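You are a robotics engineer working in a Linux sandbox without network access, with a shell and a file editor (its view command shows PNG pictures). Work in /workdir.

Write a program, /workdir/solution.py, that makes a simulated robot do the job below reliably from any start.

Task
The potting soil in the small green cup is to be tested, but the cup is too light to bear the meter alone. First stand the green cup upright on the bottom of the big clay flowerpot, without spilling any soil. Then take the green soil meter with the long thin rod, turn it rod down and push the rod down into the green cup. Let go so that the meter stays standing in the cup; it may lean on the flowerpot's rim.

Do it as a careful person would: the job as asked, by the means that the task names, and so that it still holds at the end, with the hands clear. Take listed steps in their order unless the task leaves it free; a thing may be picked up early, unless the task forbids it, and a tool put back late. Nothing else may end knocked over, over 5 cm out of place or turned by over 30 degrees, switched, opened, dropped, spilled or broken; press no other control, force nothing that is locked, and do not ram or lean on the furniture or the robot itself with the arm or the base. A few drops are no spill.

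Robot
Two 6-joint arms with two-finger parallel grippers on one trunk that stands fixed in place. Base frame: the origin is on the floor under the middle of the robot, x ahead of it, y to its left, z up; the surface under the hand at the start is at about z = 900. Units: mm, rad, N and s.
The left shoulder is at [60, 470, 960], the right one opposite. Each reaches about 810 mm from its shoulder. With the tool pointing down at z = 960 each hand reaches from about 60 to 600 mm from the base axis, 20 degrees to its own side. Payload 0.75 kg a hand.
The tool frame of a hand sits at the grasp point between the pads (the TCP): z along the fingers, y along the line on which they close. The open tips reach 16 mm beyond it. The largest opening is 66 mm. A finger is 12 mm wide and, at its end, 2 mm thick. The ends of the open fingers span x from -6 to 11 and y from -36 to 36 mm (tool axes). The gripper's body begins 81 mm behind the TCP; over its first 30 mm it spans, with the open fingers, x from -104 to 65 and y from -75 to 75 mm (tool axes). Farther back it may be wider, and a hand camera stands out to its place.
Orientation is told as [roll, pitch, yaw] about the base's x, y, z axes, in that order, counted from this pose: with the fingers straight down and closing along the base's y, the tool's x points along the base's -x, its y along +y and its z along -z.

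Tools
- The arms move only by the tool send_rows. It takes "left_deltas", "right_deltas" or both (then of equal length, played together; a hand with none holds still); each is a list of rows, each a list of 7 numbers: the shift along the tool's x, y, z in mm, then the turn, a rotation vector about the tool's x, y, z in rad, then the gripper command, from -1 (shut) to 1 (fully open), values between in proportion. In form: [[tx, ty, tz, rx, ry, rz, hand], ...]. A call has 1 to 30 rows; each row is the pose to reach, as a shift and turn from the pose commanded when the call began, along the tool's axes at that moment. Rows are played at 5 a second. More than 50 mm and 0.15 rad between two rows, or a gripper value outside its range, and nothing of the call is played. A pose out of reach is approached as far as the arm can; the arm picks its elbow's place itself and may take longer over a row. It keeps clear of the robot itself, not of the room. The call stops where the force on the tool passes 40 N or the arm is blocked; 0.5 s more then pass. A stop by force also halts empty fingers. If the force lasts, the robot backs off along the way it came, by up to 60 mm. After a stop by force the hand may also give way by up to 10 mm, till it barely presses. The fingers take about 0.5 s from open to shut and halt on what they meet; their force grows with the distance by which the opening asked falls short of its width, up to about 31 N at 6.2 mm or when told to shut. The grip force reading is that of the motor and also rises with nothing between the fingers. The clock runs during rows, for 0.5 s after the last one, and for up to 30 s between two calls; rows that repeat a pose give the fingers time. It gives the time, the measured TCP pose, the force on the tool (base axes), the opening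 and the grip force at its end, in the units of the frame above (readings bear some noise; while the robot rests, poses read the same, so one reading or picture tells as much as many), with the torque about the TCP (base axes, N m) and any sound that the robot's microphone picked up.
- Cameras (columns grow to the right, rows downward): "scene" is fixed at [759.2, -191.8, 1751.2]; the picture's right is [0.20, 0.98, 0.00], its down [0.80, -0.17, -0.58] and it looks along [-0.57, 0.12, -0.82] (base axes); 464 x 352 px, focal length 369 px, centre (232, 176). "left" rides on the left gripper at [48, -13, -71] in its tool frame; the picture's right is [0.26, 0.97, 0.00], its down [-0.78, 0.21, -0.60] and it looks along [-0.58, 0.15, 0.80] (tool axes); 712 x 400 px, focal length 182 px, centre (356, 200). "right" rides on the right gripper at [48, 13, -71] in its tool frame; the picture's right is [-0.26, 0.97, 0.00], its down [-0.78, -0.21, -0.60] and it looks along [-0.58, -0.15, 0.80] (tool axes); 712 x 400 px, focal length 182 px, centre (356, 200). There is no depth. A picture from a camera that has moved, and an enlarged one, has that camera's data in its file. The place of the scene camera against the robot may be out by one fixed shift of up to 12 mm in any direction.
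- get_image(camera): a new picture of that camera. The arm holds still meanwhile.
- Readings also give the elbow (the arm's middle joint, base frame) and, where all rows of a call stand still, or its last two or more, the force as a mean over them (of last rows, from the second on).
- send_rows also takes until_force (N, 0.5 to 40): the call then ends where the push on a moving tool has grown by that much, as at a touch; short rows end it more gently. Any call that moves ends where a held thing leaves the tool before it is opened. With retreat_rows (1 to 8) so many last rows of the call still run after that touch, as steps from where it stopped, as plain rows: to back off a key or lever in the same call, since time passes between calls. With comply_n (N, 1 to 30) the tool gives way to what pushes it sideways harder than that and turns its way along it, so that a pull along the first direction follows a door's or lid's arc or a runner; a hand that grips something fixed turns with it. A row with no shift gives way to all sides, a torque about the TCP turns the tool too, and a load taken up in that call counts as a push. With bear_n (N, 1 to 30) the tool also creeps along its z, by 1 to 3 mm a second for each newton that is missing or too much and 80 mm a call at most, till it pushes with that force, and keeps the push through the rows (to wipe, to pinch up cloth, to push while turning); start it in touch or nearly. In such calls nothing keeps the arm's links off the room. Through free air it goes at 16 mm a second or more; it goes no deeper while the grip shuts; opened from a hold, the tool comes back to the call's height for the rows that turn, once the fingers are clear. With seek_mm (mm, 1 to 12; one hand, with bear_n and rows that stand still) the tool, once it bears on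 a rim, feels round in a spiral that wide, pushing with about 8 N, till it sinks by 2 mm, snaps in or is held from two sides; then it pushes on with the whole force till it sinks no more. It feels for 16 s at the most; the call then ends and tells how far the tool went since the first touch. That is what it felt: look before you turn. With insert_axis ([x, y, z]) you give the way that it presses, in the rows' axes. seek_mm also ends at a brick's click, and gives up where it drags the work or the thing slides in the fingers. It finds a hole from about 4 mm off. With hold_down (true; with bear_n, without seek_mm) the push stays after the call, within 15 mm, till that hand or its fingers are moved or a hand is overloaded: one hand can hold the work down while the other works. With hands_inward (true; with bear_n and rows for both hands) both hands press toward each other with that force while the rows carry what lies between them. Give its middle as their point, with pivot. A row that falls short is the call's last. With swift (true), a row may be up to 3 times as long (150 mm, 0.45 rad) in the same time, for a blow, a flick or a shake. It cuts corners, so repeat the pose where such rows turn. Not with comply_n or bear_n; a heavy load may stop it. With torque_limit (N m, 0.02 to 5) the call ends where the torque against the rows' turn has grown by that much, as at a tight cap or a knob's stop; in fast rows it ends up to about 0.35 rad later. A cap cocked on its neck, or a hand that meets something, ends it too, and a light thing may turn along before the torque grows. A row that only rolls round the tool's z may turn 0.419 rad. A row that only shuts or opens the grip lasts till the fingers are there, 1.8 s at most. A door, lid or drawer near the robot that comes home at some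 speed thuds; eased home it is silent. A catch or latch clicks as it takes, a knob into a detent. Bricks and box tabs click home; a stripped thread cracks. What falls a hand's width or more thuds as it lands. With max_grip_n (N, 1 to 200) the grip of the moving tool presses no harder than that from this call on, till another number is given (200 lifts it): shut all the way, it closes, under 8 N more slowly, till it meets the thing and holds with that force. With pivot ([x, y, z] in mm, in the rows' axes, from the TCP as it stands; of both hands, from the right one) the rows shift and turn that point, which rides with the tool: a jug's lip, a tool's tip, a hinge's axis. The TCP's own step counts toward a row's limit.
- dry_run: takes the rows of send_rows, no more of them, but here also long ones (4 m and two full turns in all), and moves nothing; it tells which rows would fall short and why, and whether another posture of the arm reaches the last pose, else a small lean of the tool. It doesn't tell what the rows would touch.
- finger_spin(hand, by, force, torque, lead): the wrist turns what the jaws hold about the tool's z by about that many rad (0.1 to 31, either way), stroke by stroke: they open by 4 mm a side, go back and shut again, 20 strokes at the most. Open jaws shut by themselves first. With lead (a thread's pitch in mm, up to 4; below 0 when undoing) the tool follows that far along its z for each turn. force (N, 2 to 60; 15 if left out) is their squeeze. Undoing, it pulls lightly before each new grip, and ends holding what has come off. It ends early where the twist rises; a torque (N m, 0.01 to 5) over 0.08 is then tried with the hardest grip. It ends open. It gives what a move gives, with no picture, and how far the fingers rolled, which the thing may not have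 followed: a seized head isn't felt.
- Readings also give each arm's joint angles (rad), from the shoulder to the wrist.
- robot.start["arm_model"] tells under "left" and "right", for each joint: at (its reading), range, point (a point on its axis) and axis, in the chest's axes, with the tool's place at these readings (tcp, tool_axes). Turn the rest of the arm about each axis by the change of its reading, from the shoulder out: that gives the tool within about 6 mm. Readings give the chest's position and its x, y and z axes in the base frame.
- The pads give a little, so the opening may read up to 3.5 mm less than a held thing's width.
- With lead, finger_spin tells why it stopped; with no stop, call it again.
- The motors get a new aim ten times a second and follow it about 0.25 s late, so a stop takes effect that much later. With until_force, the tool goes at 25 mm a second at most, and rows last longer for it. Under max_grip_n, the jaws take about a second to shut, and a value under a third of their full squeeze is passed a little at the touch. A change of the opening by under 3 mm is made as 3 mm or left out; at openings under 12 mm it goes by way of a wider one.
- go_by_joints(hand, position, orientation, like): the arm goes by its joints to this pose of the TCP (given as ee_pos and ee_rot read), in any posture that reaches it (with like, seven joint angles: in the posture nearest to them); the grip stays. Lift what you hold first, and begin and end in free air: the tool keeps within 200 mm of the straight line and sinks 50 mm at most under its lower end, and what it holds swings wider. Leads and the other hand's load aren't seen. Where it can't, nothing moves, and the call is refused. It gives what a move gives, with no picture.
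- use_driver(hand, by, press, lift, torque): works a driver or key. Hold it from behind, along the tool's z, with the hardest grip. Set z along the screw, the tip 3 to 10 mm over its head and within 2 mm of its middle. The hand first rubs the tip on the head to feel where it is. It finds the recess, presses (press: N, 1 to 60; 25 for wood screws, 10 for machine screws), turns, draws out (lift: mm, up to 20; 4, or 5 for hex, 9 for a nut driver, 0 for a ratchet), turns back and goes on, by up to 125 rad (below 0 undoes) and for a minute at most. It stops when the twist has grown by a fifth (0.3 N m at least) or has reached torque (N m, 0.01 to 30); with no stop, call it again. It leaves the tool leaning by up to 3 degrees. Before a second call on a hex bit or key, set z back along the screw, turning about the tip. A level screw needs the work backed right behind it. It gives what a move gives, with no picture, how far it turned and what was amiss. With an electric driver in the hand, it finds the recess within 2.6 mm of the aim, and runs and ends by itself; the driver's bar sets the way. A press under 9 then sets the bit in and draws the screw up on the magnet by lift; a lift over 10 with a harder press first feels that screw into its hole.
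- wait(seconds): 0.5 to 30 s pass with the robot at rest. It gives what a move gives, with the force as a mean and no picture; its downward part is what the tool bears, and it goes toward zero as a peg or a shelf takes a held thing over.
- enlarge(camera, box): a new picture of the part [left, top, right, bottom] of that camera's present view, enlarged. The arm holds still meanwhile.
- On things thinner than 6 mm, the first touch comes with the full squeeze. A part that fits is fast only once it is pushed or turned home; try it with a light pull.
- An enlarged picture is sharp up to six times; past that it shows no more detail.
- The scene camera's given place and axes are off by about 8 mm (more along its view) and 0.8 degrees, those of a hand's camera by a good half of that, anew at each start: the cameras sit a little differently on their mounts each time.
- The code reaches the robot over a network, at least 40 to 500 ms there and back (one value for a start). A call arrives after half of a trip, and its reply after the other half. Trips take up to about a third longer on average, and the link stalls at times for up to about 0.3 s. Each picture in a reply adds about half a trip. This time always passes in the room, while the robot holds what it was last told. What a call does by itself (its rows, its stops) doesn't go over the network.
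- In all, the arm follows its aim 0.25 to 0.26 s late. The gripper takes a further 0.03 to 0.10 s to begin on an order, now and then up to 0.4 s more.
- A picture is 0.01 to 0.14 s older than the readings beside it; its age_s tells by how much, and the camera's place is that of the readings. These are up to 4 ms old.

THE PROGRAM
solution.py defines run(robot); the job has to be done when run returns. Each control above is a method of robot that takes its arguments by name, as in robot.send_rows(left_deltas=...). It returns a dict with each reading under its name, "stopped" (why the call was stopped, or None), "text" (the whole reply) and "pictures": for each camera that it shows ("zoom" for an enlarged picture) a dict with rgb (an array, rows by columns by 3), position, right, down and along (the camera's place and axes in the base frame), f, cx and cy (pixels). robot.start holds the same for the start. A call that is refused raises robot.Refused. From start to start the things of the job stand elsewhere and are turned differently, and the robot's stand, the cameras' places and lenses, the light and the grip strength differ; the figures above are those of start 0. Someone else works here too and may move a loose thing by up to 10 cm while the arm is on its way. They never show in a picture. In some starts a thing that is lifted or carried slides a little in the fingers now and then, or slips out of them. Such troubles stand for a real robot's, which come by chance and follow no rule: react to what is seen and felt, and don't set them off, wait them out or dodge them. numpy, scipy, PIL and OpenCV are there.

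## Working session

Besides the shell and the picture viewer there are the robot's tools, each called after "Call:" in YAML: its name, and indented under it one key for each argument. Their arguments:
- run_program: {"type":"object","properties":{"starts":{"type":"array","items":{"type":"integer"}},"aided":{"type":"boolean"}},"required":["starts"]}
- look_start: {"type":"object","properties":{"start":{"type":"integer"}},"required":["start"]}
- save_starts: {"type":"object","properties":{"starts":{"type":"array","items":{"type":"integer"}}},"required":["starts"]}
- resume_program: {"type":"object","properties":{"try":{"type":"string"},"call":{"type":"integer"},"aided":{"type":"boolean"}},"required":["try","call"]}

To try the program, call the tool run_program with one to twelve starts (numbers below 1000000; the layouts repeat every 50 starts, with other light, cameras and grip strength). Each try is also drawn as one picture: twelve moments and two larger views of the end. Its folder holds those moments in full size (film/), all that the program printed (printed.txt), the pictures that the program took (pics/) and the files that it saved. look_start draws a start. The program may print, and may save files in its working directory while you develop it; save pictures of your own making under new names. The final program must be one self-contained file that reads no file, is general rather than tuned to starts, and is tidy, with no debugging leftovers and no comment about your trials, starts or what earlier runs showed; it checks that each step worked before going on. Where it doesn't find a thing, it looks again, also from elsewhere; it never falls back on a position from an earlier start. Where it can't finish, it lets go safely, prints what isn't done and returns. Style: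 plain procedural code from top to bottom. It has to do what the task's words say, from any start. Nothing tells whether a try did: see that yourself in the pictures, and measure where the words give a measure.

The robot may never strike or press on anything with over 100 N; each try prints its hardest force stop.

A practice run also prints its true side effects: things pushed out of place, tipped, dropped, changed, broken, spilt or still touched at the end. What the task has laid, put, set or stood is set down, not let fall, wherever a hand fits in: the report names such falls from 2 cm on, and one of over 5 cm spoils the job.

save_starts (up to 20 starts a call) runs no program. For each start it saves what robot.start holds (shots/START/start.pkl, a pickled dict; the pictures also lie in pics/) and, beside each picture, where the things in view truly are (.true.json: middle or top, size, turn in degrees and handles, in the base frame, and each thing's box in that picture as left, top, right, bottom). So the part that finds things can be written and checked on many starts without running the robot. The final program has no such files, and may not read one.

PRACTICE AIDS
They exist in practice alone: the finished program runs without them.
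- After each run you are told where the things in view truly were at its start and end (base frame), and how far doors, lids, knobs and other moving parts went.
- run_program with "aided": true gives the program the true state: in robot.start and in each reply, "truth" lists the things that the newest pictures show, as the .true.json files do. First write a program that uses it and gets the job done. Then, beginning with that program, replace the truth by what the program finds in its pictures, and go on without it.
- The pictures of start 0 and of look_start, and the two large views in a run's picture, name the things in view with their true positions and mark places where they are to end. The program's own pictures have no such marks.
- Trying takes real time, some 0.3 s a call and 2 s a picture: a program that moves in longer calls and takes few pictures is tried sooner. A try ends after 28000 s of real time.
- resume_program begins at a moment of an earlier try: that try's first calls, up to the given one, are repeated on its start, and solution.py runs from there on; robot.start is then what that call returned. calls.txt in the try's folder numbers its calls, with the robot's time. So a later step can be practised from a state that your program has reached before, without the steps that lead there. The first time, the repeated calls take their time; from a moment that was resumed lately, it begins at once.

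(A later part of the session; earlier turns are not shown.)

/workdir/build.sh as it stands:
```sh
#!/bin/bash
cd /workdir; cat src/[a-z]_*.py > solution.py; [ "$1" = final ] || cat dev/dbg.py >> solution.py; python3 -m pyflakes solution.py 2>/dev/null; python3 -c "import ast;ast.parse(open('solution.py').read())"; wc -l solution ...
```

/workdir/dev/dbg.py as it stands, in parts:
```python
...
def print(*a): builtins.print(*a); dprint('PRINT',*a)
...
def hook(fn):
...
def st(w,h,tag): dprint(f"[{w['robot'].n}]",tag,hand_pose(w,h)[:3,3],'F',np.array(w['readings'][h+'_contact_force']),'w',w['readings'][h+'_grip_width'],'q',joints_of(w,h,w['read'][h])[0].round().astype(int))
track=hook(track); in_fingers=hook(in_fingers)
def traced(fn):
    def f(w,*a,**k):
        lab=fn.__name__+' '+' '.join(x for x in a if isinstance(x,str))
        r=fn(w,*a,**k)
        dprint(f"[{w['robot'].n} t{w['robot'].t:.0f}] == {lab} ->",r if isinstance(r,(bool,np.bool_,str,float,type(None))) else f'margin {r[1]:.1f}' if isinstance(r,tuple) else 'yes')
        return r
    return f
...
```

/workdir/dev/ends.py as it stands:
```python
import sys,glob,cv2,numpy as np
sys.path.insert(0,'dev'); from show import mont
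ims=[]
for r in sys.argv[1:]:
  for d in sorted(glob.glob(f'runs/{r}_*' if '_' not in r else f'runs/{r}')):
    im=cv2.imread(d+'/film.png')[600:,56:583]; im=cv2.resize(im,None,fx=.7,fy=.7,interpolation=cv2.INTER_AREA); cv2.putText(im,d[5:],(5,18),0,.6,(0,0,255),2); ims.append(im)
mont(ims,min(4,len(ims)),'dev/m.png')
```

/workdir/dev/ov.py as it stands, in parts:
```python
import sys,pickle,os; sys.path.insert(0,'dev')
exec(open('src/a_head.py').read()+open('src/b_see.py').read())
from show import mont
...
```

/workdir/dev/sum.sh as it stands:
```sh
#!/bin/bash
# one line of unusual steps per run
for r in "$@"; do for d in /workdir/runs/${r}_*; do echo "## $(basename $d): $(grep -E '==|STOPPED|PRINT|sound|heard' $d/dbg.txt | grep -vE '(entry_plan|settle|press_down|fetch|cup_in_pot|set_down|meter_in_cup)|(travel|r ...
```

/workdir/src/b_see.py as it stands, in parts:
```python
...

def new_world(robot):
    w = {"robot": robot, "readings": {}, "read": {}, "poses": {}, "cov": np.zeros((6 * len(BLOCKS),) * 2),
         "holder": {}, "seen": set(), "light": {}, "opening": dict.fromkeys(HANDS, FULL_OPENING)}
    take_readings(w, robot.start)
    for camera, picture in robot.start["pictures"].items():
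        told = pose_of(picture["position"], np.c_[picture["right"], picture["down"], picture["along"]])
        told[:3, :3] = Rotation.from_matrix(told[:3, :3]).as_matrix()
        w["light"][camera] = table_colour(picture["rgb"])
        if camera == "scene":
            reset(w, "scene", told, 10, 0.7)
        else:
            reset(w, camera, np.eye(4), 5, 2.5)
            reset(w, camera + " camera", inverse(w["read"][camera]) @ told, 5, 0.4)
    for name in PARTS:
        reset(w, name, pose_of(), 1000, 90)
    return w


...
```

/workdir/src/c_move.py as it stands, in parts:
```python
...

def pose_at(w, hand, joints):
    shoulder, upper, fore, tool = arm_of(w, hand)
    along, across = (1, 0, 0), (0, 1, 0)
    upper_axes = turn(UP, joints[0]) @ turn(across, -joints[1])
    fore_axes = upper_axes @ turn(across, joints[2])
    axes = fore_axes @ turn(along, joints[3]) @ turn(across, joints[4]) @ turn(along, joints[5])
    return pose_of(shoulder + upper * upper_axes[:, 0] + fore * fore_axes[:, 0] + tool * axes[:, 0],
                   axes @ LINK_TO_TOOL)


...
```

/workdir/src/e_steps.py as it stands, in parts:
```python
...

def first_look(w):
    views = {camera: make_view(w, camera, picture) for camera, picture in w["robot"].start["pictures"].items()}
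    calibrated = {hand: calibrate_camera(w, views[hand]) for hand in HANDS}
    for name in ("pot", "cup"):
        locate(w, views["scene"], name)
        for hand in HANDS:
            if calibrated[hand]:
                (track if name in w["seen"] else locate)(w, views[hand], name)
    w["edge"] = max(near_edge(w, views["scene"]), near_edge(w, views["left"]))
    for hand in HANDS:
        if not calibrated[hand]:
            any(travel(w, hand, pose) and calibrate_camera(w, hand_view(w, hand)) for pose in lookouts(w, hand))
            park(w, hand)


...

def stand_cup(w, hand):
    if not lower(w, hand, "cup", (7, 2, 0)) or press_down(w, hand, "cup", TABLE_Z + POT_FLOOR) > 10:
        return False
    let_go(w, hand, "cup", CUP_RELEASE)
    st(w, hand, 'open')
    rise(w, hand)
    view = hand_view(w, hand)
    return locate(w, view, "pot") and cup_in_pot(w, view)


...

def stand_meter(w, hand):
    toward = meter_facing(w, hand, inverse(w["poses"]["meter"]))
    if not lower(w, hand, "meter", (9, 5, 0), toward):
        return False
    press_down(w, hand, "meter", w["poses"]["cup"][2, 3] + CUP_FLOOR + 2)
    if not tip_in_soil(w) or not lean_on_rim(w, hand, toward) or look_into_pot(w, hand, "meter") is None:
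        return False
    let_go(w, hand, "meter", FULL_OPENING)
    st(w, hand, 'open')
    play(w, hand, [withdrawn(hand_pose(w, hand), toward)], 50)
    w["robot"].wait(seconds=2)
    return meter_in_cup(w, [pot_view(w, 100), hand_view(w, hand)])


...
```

Call:
run_program:
  starts: [25,26,27,28,29,30,31,33,34,35,37,14]
  aided: true

```text
start 25: the program ran to its end; ended at 108 s after 72 calls; force stops 0; side effects: none; picture: runs/014_start25/film.png
truly, at the start (base frame, mm): soil cup middle [308.0, 253.0, 943.0], turned 5.0 degrees; clay pot top [373.0, -8.0, 908.0], turned -25.0 degrees; soil moisture meter middle [409.0, -229.0, 911.0], turned 168.0 degrees; soil cup top [308.0, 253.0, 904.0], turned 5.0 degrees; clay plant pot middle [373.0, -8.0, 970.0], turned -25.0 degrees; orange half middle [620.0, -20.0, 918.0], turned -90.0 degrees; orange half middle [620.0, 65.0, 918.0], turned -90.0 degrees; orange half middle [620.0, 150.0, 918.0], turned -90.0 degrees
truly, at the end (base frame, mm): soil cup middle [377.0, -15.0, 951.0], turned 59.0 degrees; clay pot top [373.0, -8.0, 908.0], turned -25.0 degrees; soil moisture meter middle [389.0, -52.0, 1016.0], turned 94.0 degrees; soil cup top [377.0, -15.0, 912.0], turned 59.0 degrees; coffee mill crank middle [690.0, -568.0, 1109.0], turned to -0.0 degrees (shut 0.0, open 360.0); coffee mill drawer middle [665.0, -510.0, 931.0], slid to 0.0 (shut 0.0, open 75.0); vacuum storage jar middle [676.0, 590.0, 951.0], turned -90.0 degrees
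truly, parts that move: coffee mill drawer slides from 0 (shut) to 75 (open) mm: 0 at the start, 0 to 0 on the way, 0 at the end; baking unit top drawer slides from 0 (shut) to 405 (open) mm: 0 at the start, 0 to 0 on the way, 0 at the end; citrus press ram slides from 0 (shut) to 90 (open) mm: 0 at the start, 0 to 0 on the way, 0 at the end; coffee mill crank turns from 0 (shut) to 360 (open) degrees: -0 at the start, -0 to -0 on the way, -0 at the end; nut cracker lever turns from 0 (shut) to 90 (open) degrees: 0.1 at the start, 0.1 to 0.1 on the way, 0.1 at the end; nut cracker ram slides from 0 (shut) to 47 (open) mm: 0.1 at the start, 0.1 to 0.1 on the way, 0.1 at the end; vacuum pump knob slides from 0 (shut) to 30 (open) mm: -0 at the start, -0 to -0 on the way, -0 at the end; vacuum jar lid turns from 0 (shut) to 100 (open) degrees: 0 at the start, 0 to 0 on the way, 0 at the end
Done: the cup stands in the flowerpot, and the meter stands in the cup

start 26: the program ran to its end; ended at 113 s after 71 calls; force stops 0; side effects: none; picture: runs/014_start26/film.png
truly, at the start (base frame, mm): soil cup middle [392.0, 398.0, 943.0], turned -173.0 degrees; clay pot top [400.0, 110.0, 908.0], turned -90.0 degrees; soil moisture meter middle [377.0, -141.0, 911.0], turned -175.0 degrees; soil cup top [392.0, 398.0, 904.0], turned -173.0 degrees; clay plant pot middle [400.0, 110.0, 970.0], turned -90.0 degrees; coffee mill crank middle [690.0, -468.0, 1109.0], turned to -0.0 degrees (shut 0.0, open 360.0); orange half middle [620.0, 250.0, 918.0], turned -90.0 degrees; sponge middle [550.0, -700.0, 916.0]; vacuum release key middle [655.0, 650.0, 1017.0], slid to -0.0 (shut 0.0, open 3.0); coffee mill drawer middle [665.0, -410.0, 931.0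], slid to 0.0 (shut 0.0, open 75.0); citrus press ram middle [750.0, 430.0, 1191.0], slid to 0.0 (shut 0.0, open 90.0); vacuum pump knob middle [670.0, 690.0, 1077.0], slid to -0.0 (shut 0.0, open 30.0); hand coffee mill middle [690.0, -410.0, 986.0], turned -90.0 degrees; washed lettuce heart middle [668.0, -589.0, 921.0], turned -90.0 degrees; vacuum jar lid middle [666.0, 691.0, 1011.0], turned to 0.0 degrees (shut 0.0, open 100.0)
truly, at the end (base frame, mm): soil cup middle [399.0, 102.0, 951.0], turned 175.0 degrees; clay pot top [400.0, 110.0, 908.0], turned -90.0 degrees; soil moisture meter middle [400.0, 61.0, 1016.0], turned 89.0 degrees; soil cup top [399.0, 102.0, 912.0], turned 175.0 degrees; coffee mill crank middle [690.0, -468.0, 1109.0], turned to -0.0 degrees (shut 0.0, open 360.0); sponge middle [550.0, -700.0, 916.0]; clay plant pot middle [400.0, 110.0, 970.0], turned -90.0 degrees; coffee mill drawer middle [665.0, -410.0, 931.0], slid to 0.0 (shut 0.0, open 75.0); vacuum pump knob middle [670.0, 690.0, 1077.0], slid to -0.0 (shut 0.0, open 30.0)
truly, parts that move: coffee mill crank turns from 0 (shut) to 360 (open) degrees: -0 at the start, -0 to -0 on the way, -0 at the end; vacuum release key slides from 0 (shut) to 3 (open) mm: -0 at the start, -0 to -0 on the way, -0 at the end; coffee mill drawer slides from 0 (shut) to 75 (open) mm: 0 at the start, 0 to 0 on the way, 0 at the end; citrus press ram slides from 0 (shut) to 90 (open) mm: 0 at the start, 0 to 0 on the way, 0 at the end; vacuum pump knob slides from 0 (shut) to 30 (open) mm: -0 at the start, -0 to -0 on the way, -0 at the end; vacuum jar lid turns from 0 (shut) to 100 (open) degrees: 0 at the start, 0 to 0 on the way, 0 at the end; citrus press lever turns from 0 (shut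) to 95 (open) degrees: 0 at the start, 0 to 0 on the way, 0 at the end; nut cracker ram slides from 0 (shut) to 47 (open) mm: 0.1 at the start, 0.1 to 0.1 on the way, 0.1 at the end
Done: the cup stands in the flowerpot, and the meter stands in the cup

start 27: the program ran to its end; ended at 104 s after 71 calls; force stops 0; side effects: none; picture: runs/014_start27/film.png
truly, at the start (base frame, mm): soil cup middle [398.0, 199.0, 943.0], turned 135.0 degrees; soil moisture meter middle [444.0, -204.0, 911.0], turned 142.0 degrees; soil cup top [398.0, 199.0, 904.0], turned 135.0 degrees; clay plant pot middle [352.0, 16.0, 970.0], turned 85.0 degrees; orange half middle [620.0, 150.0, 918.0], turned -90.0 degrees; orange half middle [620.0, 65.0, 918.0], turned -90.0 degrees; orange half middle [620.0, -20.0, 918.0], turned -90.0 degrees; lemon half middle [710.0, 150.0, 914.0], turned -90.0 degrees; lemon half middle [710.0, 65.0, 914.0], turned -90.0 degrees
truly, at the end (base frame, mm): soil cup middle [354.0, 8.0, 951.0], turned 96.0 degrees; clay pot top [352.0, 16.0, 908.0], turned 85.0 degrees; soil moisture meter middle [359.0, -30.0, 1016.0], turned 100.0 degrees; soil cup top [354.0, 8.0, 912.0], turned 96.0 degrees; coffee mill crank middle [690.0, -568.0, 1109.0], turned to -0.0 degrees (shut 0.0, open 360.0); vacuum jar lid middle [666.0, 591.0, 1011.0], turned to 0.0 degrees (shut 0.0, open 100.0); coffee mill drawer middle [665.0, -510.0, 931.0], slid to 0.0 (shut 0.0, open 75.0); hand coffee mill middle [690.0, -510.0, 986.0], turned -90.0 degrees
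truly, parts that move: baking unit top drawer slides from 0 (shut) to 405 (open) mm: 0 at the start, 0 to 0 on the way, 0 at the end; citrus press ram slides from 0 (shut) to 90 (open) mm: 0 at the start, 0 to 0 on the way, 0 at the end; coffee mill drawer slides from 0 (shut) to 75 (open) mm: 0 at the start, 0 to 0 on the way, 0 at the end; vacuum jar lid turns from 0 (shut) to 100 (open) degrees: 0 at the start, 0 to 0 on the way, 0 at the end; nut cracker ram slides from 0 (shut) to 47 (open) mm: 0.1 at the start, 0.1 to 0.1 on the way, 0.1 at the end; nut cracker lever turns from 0 (shut) to 90 (open) degrees: 0.1 at the start, 0.1 to 0.1 on the way, 0.1 at the end; vacuum pump knob slides from 0 (shut) to 30 (open) mm: -0 at the start, -0 to -0 on the way, -0 at the end; coffee mill crank turns from 0 (shut) to 360 (open) degrees: -0 at the start, -0 to -0 on the way, -0 at the end
Done: the cup stands in the flowerpot, and the meter stands in the cup

start 28: the program ran to its end; ended at 119 s after 71 calls; force stops 0; side effects: none; picture: runs/014_start28/film.png
truly, at the start (base frame, mm): soil cup middle [283.0, 297.0, 943.0], turned 172.0 degrees; clay pot top [343.0, 77.0, 908.0], turned -33.0 degrees; soil moisture meter middle [381.0, -142.0, 911.0], turned -168.0 degrees; soil cup top [283.0, 297.0, 904.0], turned 172.0 degrees; clay plant pot middle [343.0, 77.0, 970.0], turned -33.0 degrees; orange half middle [570.0, 30.0, 918.0], turned -90.0 degrees; orange half middle [570.0, 200.0, 918.0], turned -90.0 degrees; orange half middle [570.0, 115.0, 918.0], turned -90.0 degrees; lemon half middle [660.0, 200.0, 914.0], turned -90.0 degrees; lever citrus press middle [690.0, 380.0, 1077.0], turned -90.0 degrees; lemon half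 middle [660.0, 115.0, 914.0], turned -90.0 degrees; nut cracker ram middle [700.0, -180.0, 1035.0], slid to 0.1 (shut 0.0, open 47.0); lever nut cracker middle [650.0, -180.0, 985.0], turned -90.0 degrees; vacuum jar lid middle [616.0, 641.0, 1011.0], turned to 0.0 degrees (shut 0.0, open 100.0); nut cracker lever middle [694.0, -210.0, 1152.0], turned to 0.1 degrees (shut 0.0, open 90.0)
truly, at the end (base frame, mm): soil cup middle [345.0, 69.0, 951.0], turned -77.0 degrees; clay pot top [343.0, 77.0, 908.0], turned -33.0 degrees; soil moisture meter middle [350.0, 30.0, 1016.0], turned 101.0 degrees; soil cup top [345.0, 69.0, 912.0], turned -77.0 degrees; coffee mill crank middle [640.0, -518.0, 1109.0], turned to -0.0 degrees (shut 0.0, open 360.0); vacuum release key middle [605.0, 600.0, 1017.0], slid to -0.0 (shut 0.0, open 3.0); vacuum pump knob middle [620.0, 640.0, 1077.0], slid to -0.0 (shut 0.0, open 30.0); coffee mill drawer middle [615.0, -460.0, 931.0], slid to 0.0 (shut 0.0, open 75.0); vacuum jar lid middle [616.0, 641.0, 1011.0], turned to 0.0 degrees (shut 0.0, open 100.0); hand coffee mill middle [640.0, -460.0, 986.0], turned -90.0 degrees; sponge middle [500.0, -750.0, 916.0]; washed lettuce heart middle [618.0, -639.0, 921.0], turned -90.0 degrees; vacuum storage jar middle [626.0, 640.0, 951.0], turned -90.0 degrees; clay plant pot middle [343.0, 77.0, 970.0], turned -33.0 degrees; orange half middle [570.0, 200.0, 918.0], turned -90.0 degrees
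truly, parts that move: nut cracker ram slides from 0 (shut) to 47 (open) mm: 0.1 at the start, 0.1 to 0.1 on the way, 0.1 at the end; vacuum jar lid turns from 0 (shut) to 100 (open) degrees: 0 at the start, 0 to 0 on the way, 0 at the end; nut cracker lever turns from 0 (shut) to 90 (open) degrees: 0.1 at the start, 0.1 to 0.1 on the way, 0.1 at the end; coffee mill drawer slides from 0 (shut) to 75 (open) mm: 0 at the start, 0 to 0 on the way, 0 at the end; coffee mill crank turns from 0 (shut) to 360 (open) degrees: -0 at the start, -0 to -0 on the way, -0 at the end; vacuum release key slides from 0 (shut) to 3 (open) mm: -0 at the start, -0 to -0 on the way, -0 at the end; vacuum pump knob slides from 0 (shut) to 30 (open) mm: -0 at the start, -0 to -0 on the way, -0 at the end; citrus press ram slides from 0 (shut) to 90 (open) mm: 0 at the start, 0 to 0 on the way, 0 at the end
Done: the cup stands in the flowerpot, and the meter stands in the cup

start 29: the program ran to its end; ended at 150 s after 93 calls; force stops 0; side effects: none; picture: runs/014_start29/film.png
truly, at the start (base frame, mm): soil cup middle [291.0, 345.0, 943.0], turned -112.0 degrees; soil moisture meter middle [410.0, -104.0, 911.0], turned 130.0 degrees; soil cup top [291.0, 345.0, 904.0], turned -112.0 degrees; clay plant pot middle [415.0, 154.0, 970.0], turned 110.0 degrees; coffee mill crank middle [640.0, -468.0, 1109.0], turned to -0.0 degrees (shut 0.0, open 360.0); sponge middle [500.0, -700.0, 916.0]; coffee mill drawer middle [615.0, -410.0, 931.0], slid to 0.0 (shut 0.0, open 75.0); hand coffee mill middle [640.0, -410.0, 986.0], turned -90.0 degrees; washed lettuce heart middle [618.0, -589.0, 921.0], turned -90.0 degrees; orange half middle [570.0, 250.0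, 918.0], turned -90.0 degrees; citrus press ram middle [700.0, 430.0, 1191.0], slid to 0.0 (shut 0.0, open 90.0); orange half middle [570.0, 165.0, 918.0], turned -90.0 degrees; washed lettuce heart middle [615.0, -694.0, 917.0], turned -87.0 degrees
truly, at the end (base frame, mm): soil cup middle [416.0, 146.0, 951.0], turned -17.0 degrees; clay pot top [416.0, 153.0, 908.0], turned 109.0 degrees; soil moisture meter middle [416.0, 106.0, 1016.0], turned 95.0 degrees; soil cup top [416.0, 146.0, 912.0], turned -17.0 degrees; coffee mill crank middle [640.0, -468.0, 1109.0], turned to -0.0 degrees (shut 0.0, open 360.0); clay plant pot middle [416.0, 153.0, 970.0], turned 109.0 degrees; vacuum release key middle [605.0, 650.0, 1017.0], slid to -0.0 (shut 0.0, open 3.0); sponge middle [500.0, -700.0, 916.0]; coffee mill drawer middle [615.0, -410.0, 931.0], slid to 0.0 (shut 0.0, open 75.0); hand coffee mill middle [640.0, -410.0, 986.0], turned -90.0 degrees; washed lettuce heart middle [618.0, -589.0, 921.0], turned -90.0 degrees; orange half middle [570.0, 250.0, 918.0], turned -90.0 degrees; vacuum jar lid middle [616.0, 691.0, 1011.0], turned to 0.0 degrees (shut 0.0, open 100.0); washed lettuce heart middle [615.0, -694.0, 917.0], turned -87.0 degrees
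truly, parts that move: coffee mill crank turns from 0 (shut) to 360 (open) degrees: -0 at the start, -0 to -0 on the way, -0 at the end; coffee mill drawer slides from 0 (shut) to 75 (open) mm: 0 at the start, 0 to 0 on the way, 0 at the end; citrus press ram slides from 0 (shut) to 90 (open) mm: 0 at the start, 0 to 0 on the way, 0 at the end; nut cracker ram slides from 0 (shut) to 47 (open) mm: 0.1 at the start, 0.1 to 0.1 on the way, 0.1 at the end; vacuum release key slides from 0 (shut) to 3 (open) mm: -0 at the start, -0 to -0 on the way, -0 at the end; vacuum jar lid turns from 0 (shut) to 100 (open) degrees: 0 at the start, 0 to 0 on the way, 0 at the end; nut cracker lever turns from 0 (shut) to 90 (open) degrees: 0.1 at the start, 0.1 to 0.1 on the way, 0.1 at the end; vacuum pump knob slides from 0 (shut) to 30 (open) mm: -0 at the start, -0 to -0 on the way, -0 at the end
Done: the cup stands in the flowerpot, and the meter stands in the cup

start 30: the program ran to its end; ended at 108 s after 69 calls; force stops 0; side effects: none; picture: runs/014_start30/film.png
truly, at the start (base frame, mm): soil cup middle [360.0, 198.0, 943.0], turned 99.0 degrees; clay pot top [337.0, 8.0, 908.0], turned -87.0 degrees; soil moisture meter middle [419.0, -216.0, 911.0], turned -65.0 degrees; soil cup top [360.0, 198.0, 904.0], turned 99.0 degrees; clay plant pot middle [337.0, 8.0, 970.0], turned -87.0 degrees; orange half middle [620.0, 150.0, 918.0], turned -90.0 degrees; orange half middle [620.0, 65.0, 918.0], turned -90.0 degrees; orange half middle [620.0, -20.0, 918.0], turned -90.0 degrees; lemon half middle [710.0, 150.0, 914.0], turned -90.0 degrees
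truly, at the end (base frame, mm): soil cup middle [341.0, 0.0, 951.0], turned 70.0 degrees; clay pot top [337.0, 8.0, 908.0], turned -87.0 degrees; soil moisture meter middle [351.0, -39.0, 1017.0], turned 100.0 degrees; soil cup top [341.0, 0.0, 912.0], turned 70.0 degrees; coffee mill crank middle [690.0, -568.0, 1109.0], turned to -0.0 degrees (shut 0.0, open 360.0); coffee mill drawer middle [665.0, -510.0, 931.0], slid to 0.0 (shut 0.0, open 75.0); hand coffee mill middle [690.0, -510.0, 986.0], turned -90.0 degrees
truly, parts that move: coffee mill drawer slides from 0 (shut) to 75 (open) mm: 0 at the start, 0 to 0 on the way, 0 at the end; baking unit top drawer slides from 0 (shut) to 405 (open) mm: 0 at the start, 0 to 0 on the way, 0 at the end; citrus press ram slides from 0 (shut) to 90 (open) mm: 0 at the start, 0 to 0 on the way, 0 at the end; nut cracker ram slides from 0 (shut) to 47 (open) mm: 0.1 at the start, 0.1 to 0.1 on the way, 0.1 at the end; nut cracker lever turns from 0 (shut) to 90 (open) degrees: 0.1 at the start, 0.1 to 0.1 on the way, 0.1 at the end; vacuum pump knob slides from 0 (shut) to 30 (open) mm: -0 at the start, -0 to -0 on the way, -0 at the end; vacuum jar lid turns from 0 (shut) to 100 (open) degrees: 0 at the start, 0 to 0 on the way, 0 at the end; coffee mill crank turns from 0 (shut) to 360 (open) degrees: -0 at the start, -0 to -0 on the way, -0 at the end
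Done: the cup stands in the flowerpot, and the meter stands in the cup

start 31: the program ran to its end; ended at 126 s after 74 calls; force stops 0; side effects: none; picture: runs/014_start31/film.png
truly, at the start (base frame, mm): soil cup middle [280.0, 305.0, 943.0], turned 176.0 degrees; clay pot top [347.0, -10.0, 908.0], turned -52.0 degrees; soil moisture meter middle [332.0, -241.0, 911.0], turned -134.0 degrees; soil cup top [280.0, 305.0, 904.0], turned 176.0 degrees; orange half middle [570.0, 200.0, 918.0], turned -90.0 degrees; clay plant pot middle [347.0, -10.0, 970.0], turned -52.0 degrees; orange half middle [570.0, 115.0, 918.0], turned -90.0 degrees; coffee mill crank middle [640.0, -518.0, 1109.0], turned to -0.0 degrees (shut 0.0, open 360.0); orange half middle [570.0, 30.0, 918.0], turned -90.0 degrees; lemon half middle [660.0, 200.0, 914.0], turned -90.0 degrees; coffee mill drawer middle [615.0, -460.0, 931.0], slid to 0.0 (shut 0.0, open 75.0); lemon half middle [660.0, 115.0, 914.0], turned -90.0 degrees; citrus press ram middle [700.0, 380.0, 1191.0], slid to 0.0 (shut 0.0, open 90.0); hand coffee mill middle [640.0, -460.0, 986.0], turned -90.0 degrees; sponge middle [500.0, -750.0, 916.0]; lever citrus press middle [690.0, 380.0, 1077.0], turned -90.0 degrees
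truly, at the end (base frame, mm): soil cup middle [353.0, -16.0, 951.0], turned 3.0 degrees; clay pot top [347.0, -10.0, 908.0], turned -52.0 degrees; soil moisture meter middle [355.0, -54.0, 1015.0], turned 87.0 degrees; soil cup top [353.0, -16.0, 912.0], turned 3.0 degrees; coffee mill crank middle [640.0, -518.0, 1109.0], turned to -0.0 degrees (shut 0.0, open 360.0); vacuum pump knob middle [620.0, 640.0, 1077.0], slid to -0.0 (shut 0.0, open 30.0); vacuum jar lid middle [616.0, 641.0, 1011.0], turned to 0.0 degrees (shut 0.0, open 100.0); coffee mill drawer middle [615.0, -460.0, 931.0], slid to 0.0 (shut 0.0, open 75.0); hand coffee mill middle [640.0, -460.0, 986.0], turned -90.0 degrees; citrus press ram middle [700.0, 380.0, 1191.0], slid to 0.0 (shut 0.0, open 90.0); sponge middle [500.0, -750.0, 916.0]; vacuum storage jar middle [626.0, 640.0, 951.0], turned -90.0 degrees; washed lettuce heart middle [618.0, -639.0, 921.0], turned -90.0 degrees
truly, parts that move: coffee mill crank turns from 0 (shut) to 360 (open) degrees: -0 at the start, -0 to -0 on the way, -0 at the end; coffee mill drawer slides from 0 (shut) to 75 (open) mm: 0 at the start, 0 to 0 on the way, 0 at the end; citrus press ram slides from 0 (shut) to 90 (open) mm: 0 at the start, 0 to 0 on the way, 0 at the end; nut cracker ram slides from 0 (shut) to 47 (open) mm: 0.1 at the start, 0.1 to 0.1 on the way, 0.1 at the end; vacuum pump knob slides from 0 (shut) to 30 (open) mm: -0 at the start, -0 to -0 on the way, -0 at the end; vacuum jar lid turns from 0 (shut) to 100 (open) degrees: 0 at the start, 0 to 0 on the way, 0 at the end; nut cracker lever turns from 0 (shut) to 90 (open) degrees: 0.1 at the start, 0.1 to 0.1 on the way, 0.1 at the end; vacuum release key slides from 0 (shut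) to 3 (open) mm: -0 at the start, -0 to -0 on the way, -0 at the end
Done: the cup stands in the flowerpot, and the meter stands in the cup

start 33: the program ran to its end; ended at 113 s after 75 calls; force stops 0; side effects: none; picture: runs/014_start33/film.png
truly, at the start (base frame, mm): soil cup middle [388.0, 214.0, 943.0], turned -146.0 degrees; soil moisture meter middle [371.0, -190.0, 911.0], turned -155.0 degrees; clay plant pot middle [350.0, 60.0, 970.0], turned -90.0 degrees; orange half middle [570.0, 30.0, 918.0], turned -90.0 degrees; orange half middle [570.0, 200.0, 918.0], turned -90.0 degrees; orange half middle [570.0, 115.0, 918.0], turned -90.0 degrees; lemon half middle [660.0, 200.0, 914.0], turned -90.0 degrees; lemon half middle [660.0, 115.0, 914.0], turned -90.0 degrees; nut cracker ram middle [700.0, -180.0, 1035.0], slid to 0.1 (shut 0.0, open 47.0); lever nut cracker middle [650.0, -180.0, 985.0], turned -90.0 degrees; citrus press ram middle [700.0, 380.0, 1191.0], slid to 0.0 (shut 0.0, open 90.0); nut cracker lever middle [694.0, -210.0, 1152.0], turned to 0.1 degrees (shut 0.0, open 90.0)
truly, at the end (base frame, mm): soil cup middle [350.0, 52.0, 951.0], turned 170.0 degrees; clay pot top [350.0, 60.0, 908.0], turned -90.0 degrees; soil moisture meter middle [348.0, 11.0, 1016.0], turned 95.0 degrees; soil cup top [350.0, 52.0, 912.0], turned 170.0 degrees; coffee mill crank middle [640.0, -518.0, 1109.0], turned to -0.0 degrees (shut 0.0, open 360.0); vacuum release key middle [605.0, 600.0, 1017.0], slid to -0.0 (shut 0.0, open 3.0); vacuum pump knob middle [620.0, 640.0, 1077.0], slid to -0.0 (shut 0.0, open 30.0); coffee mill drawer middle [615.0, -460.0, 931.0], slid to 0.0 (shut 0.0, open 75.0);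 vacuum jar lid middle [616.0, 641.0, 1011.0], turned to 0.0 degrees (shut 0.0, open 100.0); hand coffee mill middle [640.0, -460.0, 986.0], turned -90.0 degrees; washed lettuce heart middle [618.0, -639.0, 921.0], turned -90.0 degrees; citrus press ram middle [700.0, 380.0, 1191.0], slid to 0.0 (shut 0.0, open 90.0); vacuum storage jar middle [626.0, 640.0, 951.0], turned -90.0 degrees
truly, parts that move: nut cracker ram slides from 0 (shut) to 47 (open) mm: 0.1 at the start, 0.1 to 0.1 on the way, 0.1 at the end; citrus press ram slides from 0 (shut) to 90 (open) mm: 0 at the start, 0 to 0 on the way, 0 at the end; nut cracker lever turns from 0 (shut) to 90 (open) degrees: 0.1 at the start, 0.1 to 0.1 on the way, 0.1 at the end; coffee mill crank turns from 0 (shut) to 360 (open) degrees: -0 at the start, -0 to -0 on the way, -0 at the end; coffee mill drawer slides from 0 (shut) to 75 (open) mm: 0 at the start, 0 to 0 on the way, 0 at the end; vacuum release key slides from 0 (shut) to 3 (open) mm: -0 at the start, -0 to -0 on the way, -0 at the end; vacuum pump knob slides from 0 (shut) to 30 (open) mm: -0 at the start, -0 to -0 on the way, -0 at the end; vacuum jar lid turns from 0 (shut) to 100 (open) degrees: 0 at the start, 0 to 0 on the way, 0 at the end
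Done: the cup stands in the flowerpot, and the meter stands in the cup

start 34: the program ran to its end; ended at 113 s after 70 calls; force stops 0; side effects: none; picture: runs/014_start34/film.png
truly, at the start (base frame, mm): soil cup middle [455.0, 261.0, 943.0], turned -157.0 degrees; soil moisture meter middle [318.0, -217.0, 911.0], turned -96.0 degrees; clay plant pot middle [350.0, 60.0, 970.0], turned -90.0 degrees; orange half middle [570.0, 200.0, 918.0], turned -90.0 degrees; orange half middle [570.0, 115.0, 918.0], turned -90.0 degrees; orange half middle [570.0, 30.0, 918.0], turned -90.0 degrees; lemon half middle [660.0, 200.0, 914.0], turned -90.0 degrees; lemon half middle [660.0, 115.0, 914.0], turned -90.0 degrees; lever citrus press middle [690.0, 380.0, 1077.0], turned -90.0 degrees; nut cracker ram middle [700.0, -180.0, 1035.0], slid to 0.1 (shut 0.0, open 47.0); lever nut cracker middle [650.0, -180.0, 985.0], turned -90.0 degrees; nut cracker lever middle [694.0, -210.0, 1152.0], turned to 0.1 degrees (shut 0.0, open 90.0)
truly, at the end (base frame, mm): soil cup middle [350.0, 52.0, 951.0], turned 137.0 degrees; clay pot top [350.0, 60.0, 908.0], turned -90.0 degrees; soil moisture meter middle [356.0, 13.0, 1016.0], turned 99.0 degrees; soil cup top [350.0, 52.0, 912.0], turned 137.0 degrees; coffee mill crank middle [640.0, -518.0, 1109.0], turned to -0.0 degrees (shut 0.0, open 360.0); vacuum release key middle [605.0, 600.0, 1017.0], slid to -0.0 (shut 0.0, open 3.0); vacuum pump knob middle [620.0, 640.0, 1077.0], slid to -0.0 (shut 0.0, open 30.0); vacuum jar lid middle [616.0, 641.0, 1011.0], turned to 0.0 degrees (shut 0.0, open 100.0); coffee mill drawer middle [615.0, -460.0, 931.0], slid to 0.0 (shut 0.0, open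 75.0); hand coffee mill middle [640.0, -460.0, 986.0], turned -90.0 degrees; sponge middle [500.0, -750.0, 916.0]; washed lettuce heart middle [618.0, -639.0, 921.0], turned -90.0 degrees; vacuum storage jar middle [626.0, 640.0, 951.0], turned -90.0 degrees
truly, parts that move: nut cracker ram slides from 0 (shut) to 47 (open) mm: 0.1 at the start, 0.1 to 0.1 on the way, 0.1 at the end; nut cracker lever turns from 0 (shut) to 90 (open) degrees: 0.1 at the start, 0.1 to 0.1 on the way, 0.1 at the end; coffee mill drawer slides from 0 (shut) to 75 (open) mm: 0 at the start, 0 to 0 on the way, 0 at the end; vacuum release key slides from 0 (shut) to 3 (open) mm: -0 at the start, -0 to -0 on the way, -0 at the end; vacuum jar lid turns from 0 (shut) to 100 (open) degrees: 0 at the start, 0 to 0 on the way, 0 at the end; vacuum pump knob slides from 0 (shut) to 30 (open) mm: -0 at the start, -0 to -0 on the way, -0 at the end; citrus press ram slides from 0 (shut) to 90 (open) mm: 0 at the start, 0 to 0 on the way, 0 at the end; coffee mill crank turns from 0 (shut) to 360 (open) degrees: -0 at the start, -0 to -0 on the way, -0 at the end
Done: the cup stands in the flowerpot, and the meter stands in the cup

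start 35: the program ran to its end; ended at 123 s after 81 calls; force stops 0; side effects: none; picture: runs/014_start35/film.png
truly, at the start (base frame, mm): soil cup middle [428.0, 345.0, 943.0], turned 30.0 degrees; soil moisture meter middle [496.0, -92.0, 911.0], turned 81.0 degrees; soil cup top [428.0, 345.0, 904.0], turned 30.0 degrees; clay plant pot middle [400.0, 110.0, 970.0], turned -90.0 degrees; coffee mill crank middle [690.0, -468.0, 1109.0], turned to -0.0 degrees (shut 0.0, open 360.0); orange half middle [620.0, 250.0, 918.0], turned -90.0 degrees; sponge middle [550.0, -700.0, 916.0]; orange half middle [620.0, 165.0, 918.0], turned -90.0 degrees; coffee mill drawer middle [665.0, -410.0, 931.0], slid to 0.0 (shut 0.0, open 75.0); hand coffee mill middle [690.0, -410.0, 986.0], turned -90.0 degrees; washed lettuce heart middle [668.0, -589.0, 921.0], turned -90.0 degrees
truly, at the end (base frame, mm): soil cup middle [399.0, 102.0, 951.0], turned -54.0 degrees; clay pot top [400.0, 110.0, 908.0], turned -90.0 degrees; soil moisture meter middle [405.0, 71.0, 1012.0], turned 100.0 degrees; soil cup top [399.0, 102.0, 912.0], turned -54.0 degrees; coffee mill crank middle [690.0, -468.0, 1109.0], turned to -0.0 degrees (shut 0.0, open 360.0); sponge middle [550.0, -700.0, 916.0]; vacuum release key middle [655.0, 650.0, 1017.0], slid to -0.0 (shut 0.0, open 3.0); clay plant pot middle [400.0, 110.0, 970.0], turned -90.0 degrees; coffee mill drawer middle [665.0, -410.0, 931.0], slid to 0.0 (shut 0.0, open 75.0); washed lettuce heart middle [668.0, -589.0, 921.0], turned -90.0 degrees; hand coffee mill middle [690.0, -410.0, 986.0], turned -90.0 degrees
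truly, parts that move: coffee mill crank turns from 0 (shut) to 360 (open) degrees: -0 at the start, -0 to -0 on the way, -0 at the end; coffee mill drawer slides from 0 (shut) to 75 (open) mm: 0 at the start, 0 to 0 on the way, 0 at the end; citrus press ram slides from 0 (shut) to 90 (open) mm: 0 at the start, 0 to 0 on the way, 0 at the end; vacuum release key slides from 0 (shut) to 3 (open) mm: -0 at the start, -0 to -0 on the way, -0 at the end; vacuum pump knob slides from 0 (shut) to 30 (open) mm: -0 at the start, -0 to -0 on the way, -0 at the end; vacuum jar lid turns from 0 (shut) to 100 (open) degrees: 0 at the start, 0 to 0 on the way, 0 at the end; nut cracker ram slides from 0 (shut) to 47 (open) mm: 0.1 at the start, 0.1 to 0.1 on the way, 0.1 at the end; nut cracker lever turns from 0 (shut) to 90 (open) degrees: 0.1 at the start, 0.1 to 0.1 on the way, 0.1 at the end
Done: the cup stands in the flowerpot, and the meter stands in the cup

start 37: the program ran to its end; ended at 100 s after 74 calls; force stops 0; side effects: none; picture: runs/014_start37/film.png
truly, at the start (base frame, mm): soil cup middle [346.0, 260.0, 943.0], turned -17.0 degrees; clay pot top [350.0, 60.0, 908.0], turned -90.0 degrees; soil moisture meter middle [356.0, -241.0, 911.0], turned -132.0 degrees; soil cup top [346.0, 260.0, 904.0], turned -17.0 degrees; clay plant pot middle [350.0, 60.0, 970.0], turned -90.0 degrees; coffee mill crank middle [640.0, -518.0, 1109.0], turned to -0.0 degrees (shut 0.0, open 360.0); orange half middle [570.0, 200.0, 918.0], turned -90.0 degrees; orange half middle [570.0, 115.0, 918.0], turned -90.0 degrees; orange half middle [570.0, 30.0, 918.0], turned -90.0 degrees; coffee mill drawer middle [615.0, -460.0, 931.0],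 slid to 0.0 (shut 0.0, open 75.0); hand coffee mill middle [640.0, -460.0, 986.0], turned -90.0 degrees; washed lettuce heart middle [618.0, -639.0, 921.0], turned -90.0 degrees; lemon half middle [660.0, 200.0, 914.0], turned -90.0 degrees; lemon half middle [660.0, 115.0, 914.0], turned -90.0 degrees
truly, at the end (base frame, mm): soil cup middle [350.0, 51.0, 951.0], turned -25.0 degrees; clay pot top [350.0, 60.0, 908.0], turned -90.0 degrees; soil moisture meter middle [344.0, 15.0, 1017.0], turned 82.0 degrees; soil cup top [350.0, 51.0, 912.0], turned -25.0 degrees; coffee mill crank middle [640.0, -518.0, 1109.0], turned to -0.0 degrees (shut 0.0, open 360.0); vacuum release key middle [605.0, 600.0, 1017.0], slid to -0.0 (shut 0.0, open 3.0); vacuum pump knob middle [620.0, 640.0, 1077.0], slid to -0.0 (shut 0.0, open 30.0); vacuum jar lid middle [616.0, 641.0, 1011.0], turned to 0.0 degrees (shut 0.0, open 100.0); coffee mill drawer middle [615.0, -460.0, 931.0], slid to 0.0 (shut 0.0, open 75.0); hand coffee mill middle [640.0, -460.0, 986.0], turned -90.0 degrees; sponge middle [500.0, -750.0, 916.0]; washed lettuce heart middle [618.0, -639.0, 921.0], turned -90.0 degrees; vacuum storage jar middle [626.0, 640.0, 951.0], turned -90.0 degrees
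truly, parts that move: coffee mill crank turns from 0 (shut) to 360 (open) degrees: -0 at the start, -0 to -0 on the way, -0 at the end; coffee mill drawer slides from 0 (shut) to 75 (open) mm: 0 at the start, 0 to 0 on the way, 0 at the end; vacuum release key slides from 0 (shut) to 3 (open) mm: -0 at the start, -0 to -0 on the way, -0 at the end; vacuum jar lid turns from 0 (shut) to 100 (open) degrees: 0 at the start, 0 to 0 on the way, 0 at the end; citrus press ram slides from 0 (shut) to 90 (open) mm: 0 at the start, 0 to 0 on the way, 0 at the end; vacuum pump knob slides from 0 (shut) to 30 (open) mm: -0 at the start, -0 to -0 on the way, -0 at the end; nut cracker lever turns from 0 (shut) to 90 (open) degrees: 0.1 at the start, 0.1 to 0.1 on the way, 0.1 at the end
Done: the cup stands in the flowerpot, and the meter stands in the cup

start 14: the program ran to its end; ended at 119 s after 72 calls; force stops 0; side effects: none; picture: runs/014_start14/film.png
truly, at the start (base frame, mm): soil cup middle [436.0, 194.0, 943.0], turned 97.0 degrees; soil moisture meter middle [356.0, -216.0, 911.0], turned -166.0 degrees; soil cup top [436.0, 194.0, 904.0], turned 97.0 degrees; clay plant pot middle [350.0, 10.0, 970.0], turned -90.0 degrees; orange half middle [570.0, 150.0, 918.0], turned -90.0 degrees; orange half middle [570.0, -20.0, 918.0], turned -90.0 degrees; orange half middle [570.0, 65.0, 918.0], turned -90.0 degrees; lemon half middle [660.0, 150.0, 914.0], turned -90.0 degrees; lemon half middle [660.0, 65.0, 914.0], turned -90.0 degrees
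truly, at the end (base frame, mm): soil cup middle [354.0, 3.0, 951.0], turned 64.0 degrees; clay pot top [350.0, 10.0, 908.0], turned -90.0 degrees; soil moisture meter middle [361.0, -36.0, 1016.0], turned 102.0 degrees; soil cup top [354.0, 3.0, 912.0], turned 64.0 degrees; coffee mill crank middle [640.0, -568.0, 1109.0], turned to -0.0 degrees (shut 0.0, open 360.0); vacuum jar lid middle [616.0, 591.0, 1011.0], turned to 0.0 degrees (shut 0.0, open 100.0); coffee mill drawer middle [615.0, -510.0, 931.0], slid to 0.0 (shut 0.0, open 75.0); hand coffee mill middle [640.0, -510.0, 986.0], turned -90.0 degrees; vacuum storage jar middle [626.0, 590.0, 951.0], turned -90.0 degrees; nut cracker lever middle [694.0, -260.0, 1152.0], turned to 0.1 degrees (shut 0.0, open 90.0); washed lettuce heart middle [618.0, -689.0, 921.0], turned -90.0 degrees
truly, parts that move: coffee mill drawer slides from 0 (shut) to 75 (open) mm: 0 at the start, 0 to 0 on the way, 0 at the end; nut cracker lever turns from 0 (shut) to 90 (open) degrees: 0.1 at the start, 0.1 to 0.1 on the way, 0.1 at the end; vacuum pump knob slides from 0 (shut) to 30 (open) mm: -0 at the start, -0 to -0 on the way, -0 at the end; vacuum jar lid turns from 0 (shut) to 100 (open) degrees: 0 at the start, 0 to 0 on the way, 0 at the end; vacuum release key slides from 0 (shut) to 3 (open) mm: -0 at the start, -0 to -0 on the way, -0 at the end; citrus press ram slides from 0 (shut) to 90 (open) mm: 0 at the start, 0 to 0 on the way, 0 at the end; nut cracker ram slides from 0 (shut) to 47 (open) mm: 0.1 at the start, 0.1 to 0.1 on the way, 0.1 at the end; coffee mill crank turns from 0 (shut) to 360 (open) degrees: -0 at the start, -0 to -0 on the way, -0 at the end
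Done: the cup stands in the flowerpot, and the meter stands in the cup
```

```bash
cd /workdir && dev/sum.sh 014 | cut -c1-330; python3 dev/ends.py 014
```

```text
## 014_start14: 29 stand_cup left:True;70 stand_meter right:True;PRINT Done: the cup stands in the flowerpot, and the meter stands in the cup;
   lean 18 tip [352.8   1.6 912.7] cup room 5.49  [ 359.8  -37.4 1017.2] tilt 19.9 true [361.0, -36.0, 1016.0] t111 tip [353.8  -0.5 913.7] |  [352.1   2.8 950.8] tilt 0.1 true [355.0, 3.0, 951.0] t0
## 014_start25: 29 stand_cup left:True;70 stand_meter right:True;PRINT Done: the cup stands in the flowerpot, and the meter stands in the cup;
   lean 19 tip [379.5  -3.4 913.2] cup room 4.91  [ 385.8  -39.9 1017.8] tilt 21.4 true [388.0, -53.0, 1016.0] t112 tip [381.1  -0.1 915.3] |  [374.5  -1.8 951.2] tilt 0.0 true [377.0, -15.0, 951.0] t0
## 014_start26: 28 stand_cup left:True;69 stand_meter right:True;PRINT Done: the cup stands in the flowerpot, and the meter stands in the cup;
   lean 19 tip [396.4 101.2 914.7] cup room 4.18  [ 401.    63.7 1017.1] tilt 19.4 true [400.0, 61.0, 1016.0] t110 tip [400.7 100.2 913.3] |  [400.1 105.6 951.2] tilt 0.1 true [399.0, 102.0, 951.0] t0
## 014_start27: 30 stand_cup left:True;69 stand_meter right:True;PRINT Done: the cup stands in the flowerpot, and the meter stands in the cup;
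   lean 18 tip [350.5   5.  911.4] cup room 5.47  [ 357.7  -30.9 1015.7] tilt 19.4 true [359.0, -30.0, 1016.0] t111 tip [353.5   5.5 912. ] |  [351.5   7.9 951.1] tilt 0.1 true [354.0, 8.0, 951.0] t0
## 014_start28: 29 stand_cup left:True;69 stand_meter right:True;PRINT Done: the cup stands in the flowerpot, and the meter stands in the cup;
   lean 18 tip [340.5  69.3 913.4] cup room 5.51  [ 349.2   31.2 1015.5] tilt 17.5 true [350.0, 30.0, 1016.0] t110 tip [344.1  64.  910.6] |  [343.3  71.  951.2] tilt 0.1 true [345.0, 69.0, 951.0] t0
## 014_start29: 28 stand_cup left:True;47] STOPPED stopped in row 6 (right hand): the held thing left the tool;50 lift right meter:False;50 pick right meter:False;91 stand_meter right:True;PRINT Done: the cup stands in the flowerpot, and the meter stands in the cup;
   lean 19 tip [413.  151.4 912. ] cup room 4.19  [ 413.3  115.9 1017.9] tilt 21.0 true [416.0, 106.0, 1016.0] t110 tip [409.  155.1 915.2] |  [415.  153.5 951.2] tilt 0.1 true [416.0, 146.0, 951.0] t0
## 014_start30: 29 stand_cup left:True;67 stand_meter right:True;PRINT Done: the cup stands in the flowerpot, and the meter stands in the cup;
   lean 19 tip [341.7   4.2 914.2] cup room 4.12  [ 349.9  -31.3 1019.2] tilt 23.8 true [351.0, -39.0, 1016.0] t112 tip [344.   12.8 918.6] |  [339.    6.  951.2] tilt 0.1 true [341.0, 0.0, 951.0] t0
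## 014_start31: 30 stand_cup left:True;72 stand_meter right:True;PRINT Done: the cup stands in the flowerpot, and the meter stands in the cup;
   lean 18 tip [348.5 -13.1 911.6] cup room 6.93  [ 351.6  -54.1 1015.2] tilt 19.4 true [355.0, -55.0, 1015.0] t111 tip [354.3 -17.6 911.4] |  [346.6 -15.4 951.1] tilt 0.0 true [353.0, -16.0, 951.0] t0
## 014_start33: 29 stand_cup left:True;73 stand_meter right:True;PRINT Done: the cup stands in the flowerpot, and the meter stands in the cup;
   lean 19 tip [342.4  46.6 912.8] cup room 4.18  [ 345.6    7.2 1016.5] tilt 21.6 true [348.0, 11.0, 1016.0] t112 tip [342.6  47.6 914.3] |  [348.2  48.4 951.4] tilt 0.1 true [350.0, 52.0, 951.0] t0
## 014_start34: 29 stand_cup left:True;68 stand_meter right:True;PRINT Done: the cup stands in the flowerpot, and the meter stands in the cup;
   lean 19 tip [352.4  52.1 914.4] cup room 4.20  [ 358.3   17.8 1016.8] tilt 19.7 true [356.0, 13.0, 1016.0] t110 tip [352.9  54.6 913.3] |  [352.5  56.5 951.6] tilt 0.1 true [350.0, 52.0, 951.0] t0
## 014_start35: 28 stand_cup left:True;37 pick right meter:False;79 stand_meter right:True;PRINT Done: the cup stands in the flowerpot, and the meter stands in the cup;
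   lean 18 tip [395.5 106.8 912.7] cup room 5.38  [ 403.2   74.4 1014. ] tilt 23.4 true [405.0, 69.0, 1013.0] t113 tip [395.1 117.2 913. ] |  [398.5 108.1 951.2] tilt 0.2 true [399.0, 102.0, 951.0] t0
## 014_start37: 28 stand_cup left:True;72 stand_meter right:True;PRINT Done: the cup stands in the flowerpot, and the meter stands in the cup;
   lean 20 tip [354.9  54.9 915.6] cup room 2.93  [ 349.2   22.1 1018.5] tilt 22.3 true [344.0, 15.0, 1017.0] t113 tip [353.6  63.5 916.7] |  [356.   60.6 952. ] tilt 0.5 true [350.0, 51.0, 951.0] t0
```

View /workdir/dev/m.png

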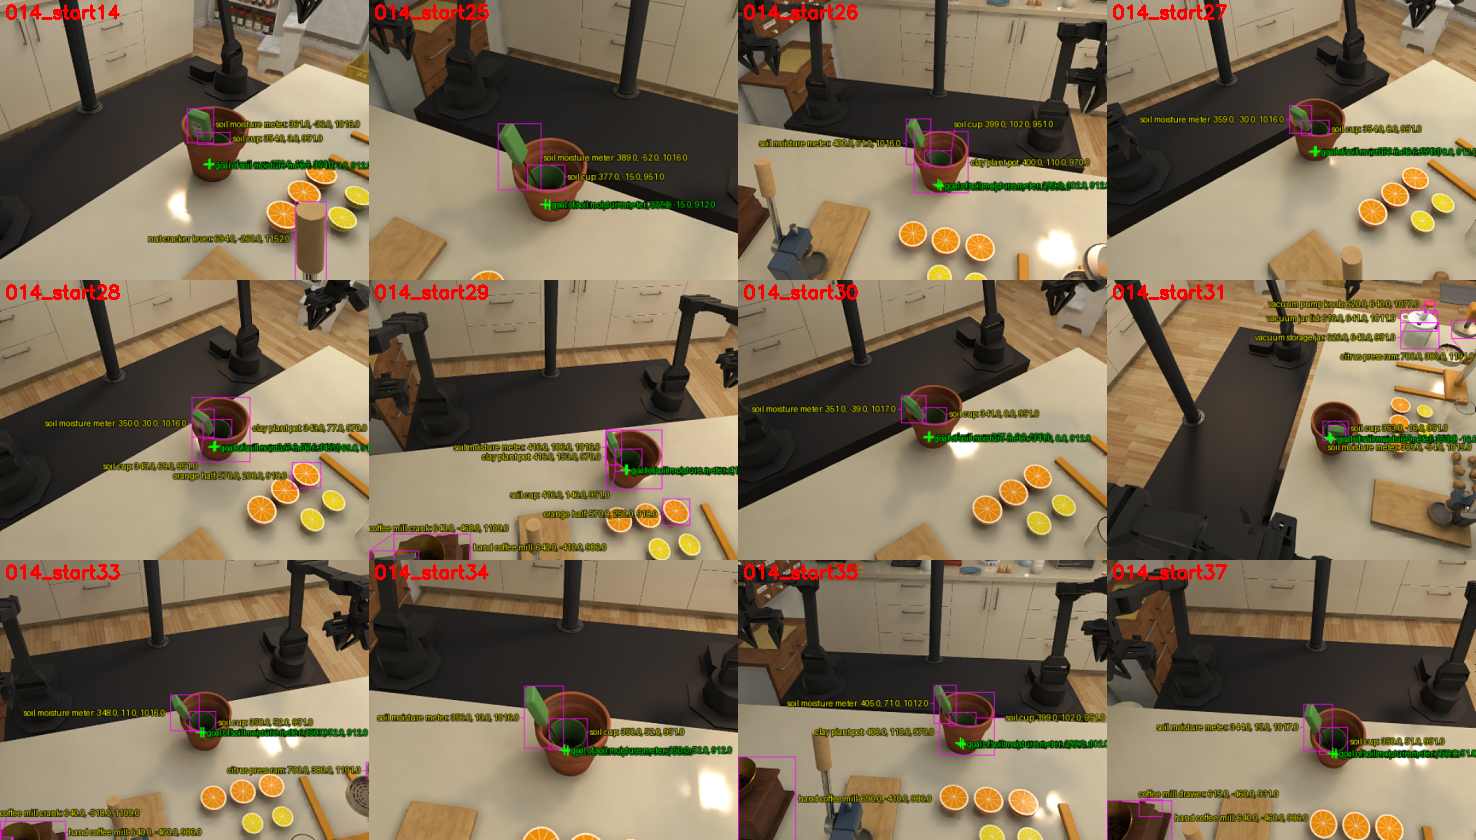

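```bash
cd /workdir && cp -r src /tmp/src_014 && sed -i -E '/^\s*(st|dprint)\(/d' src/e_steps.py && python3 - <<'EOF'
s=open('dev/dbg.py').read()
s=s.replace("track=hook(track); in_fingers=hook(in_fingers)","""track=hook(track); in_fingers=hook(in_fingers)
_play=play
def play(w,hand,*a,**k):
    r=_play(w,hand,*a,**k); st(w,hand,'  at '+hand[0]); return r
_sf=set_fingers
def set_fingers(w,hand,o):
    r=_sf(w,hand,o); st(w,hand,f'  fingers {o}'); return r""")
open('dev/dbg.py','w').write(s)
EOF
./build.sh final; awk 'length>120{print FILENAME": "FNR": "length}' solution.py; python3 -m pyflakes solution.py; python3 - <<'EOF'
import re,ast
s=open('/workdir/solution.py').read(); t=ast.parse(s)
names=[n.name for n in t.body if isinstance(n,ast.FunctionDef)]+[x.id for n in t.body if isinstance(n,ast.Assign) for tt in n.targets for x in ast.walk(tt) if isinstance(x,ast.Name)]
print([n for n in names if len(re.findall(r'\b'+n+r'\b',s))<2])
print([n.name for n in t.body if isinstance(n,ast.FunctionDef) and not ast.get_docstring(n) and n.end_lineno-n.lineno>4])
for f in t.body:
    if isinstance(f,ast.FunctionDef):
        st={x.id for x in ast.walk(f) if isinstance(x,ast.Name) and isinstance(x.ctx,ast.Store)}|{a.arg for a in f.args.args}
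        ld={x.id for x in ast.walk(f) if isinstance(x,ast.Name) and isinstance(x.ctx,ast.Load)}
        if st-ld-{'_'}: print(f.name,st-ld)
EOF
```

```text
1224 solution.py
['run']
['new_world', 'pose_at', 'first_look', 'stand_cup', 'stand_meter', 'run']
python3.13: No module named pyflakes
```

```bash
cd /workdir && python3 - <<'EOF'
def sub(f,a,b):
    s=open(f).read(); assert s.count(a)==1,(f,a,s.count(a)); open(f,'w').write(s.replace(a,b))
B='src/b_see.py'; D='src/d_plan.py'; E='src/e_steps.py'; C='src/c_move.py'
sub(B,'def new_world(robot):\n','def new_world(robot):\n    """The estimate before anything is found. All functions pass it along as w."""\n')
sub(C,'def pose_at(w, hand, joints):\n','def pose_at(w, hand, joints):\n    """The hand\'s pose, as read, at these joint angles."""\n')
sub(E,'def first_look(w):\n','def first_look(w):\n    """From the first pictures: how the hand cameras sit, where pot and cup stand and where the worktop begins."""\n')
sub(E,'def stand_cup(w, hand):\n','def stand_cup(w, hand):\n    """Set the held cup on the pot\'s floor, let go and see that it stands there."""\n')
sub(E,'def stand_meter(w, hand):\n','def stand_meter(w, hand):\n    """Push the held meter\'s rod down into the soil, lean it on the pot, let go and see that it stays."""\n')
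EOF
./build.sh
```

```text
1300 solution.py
```

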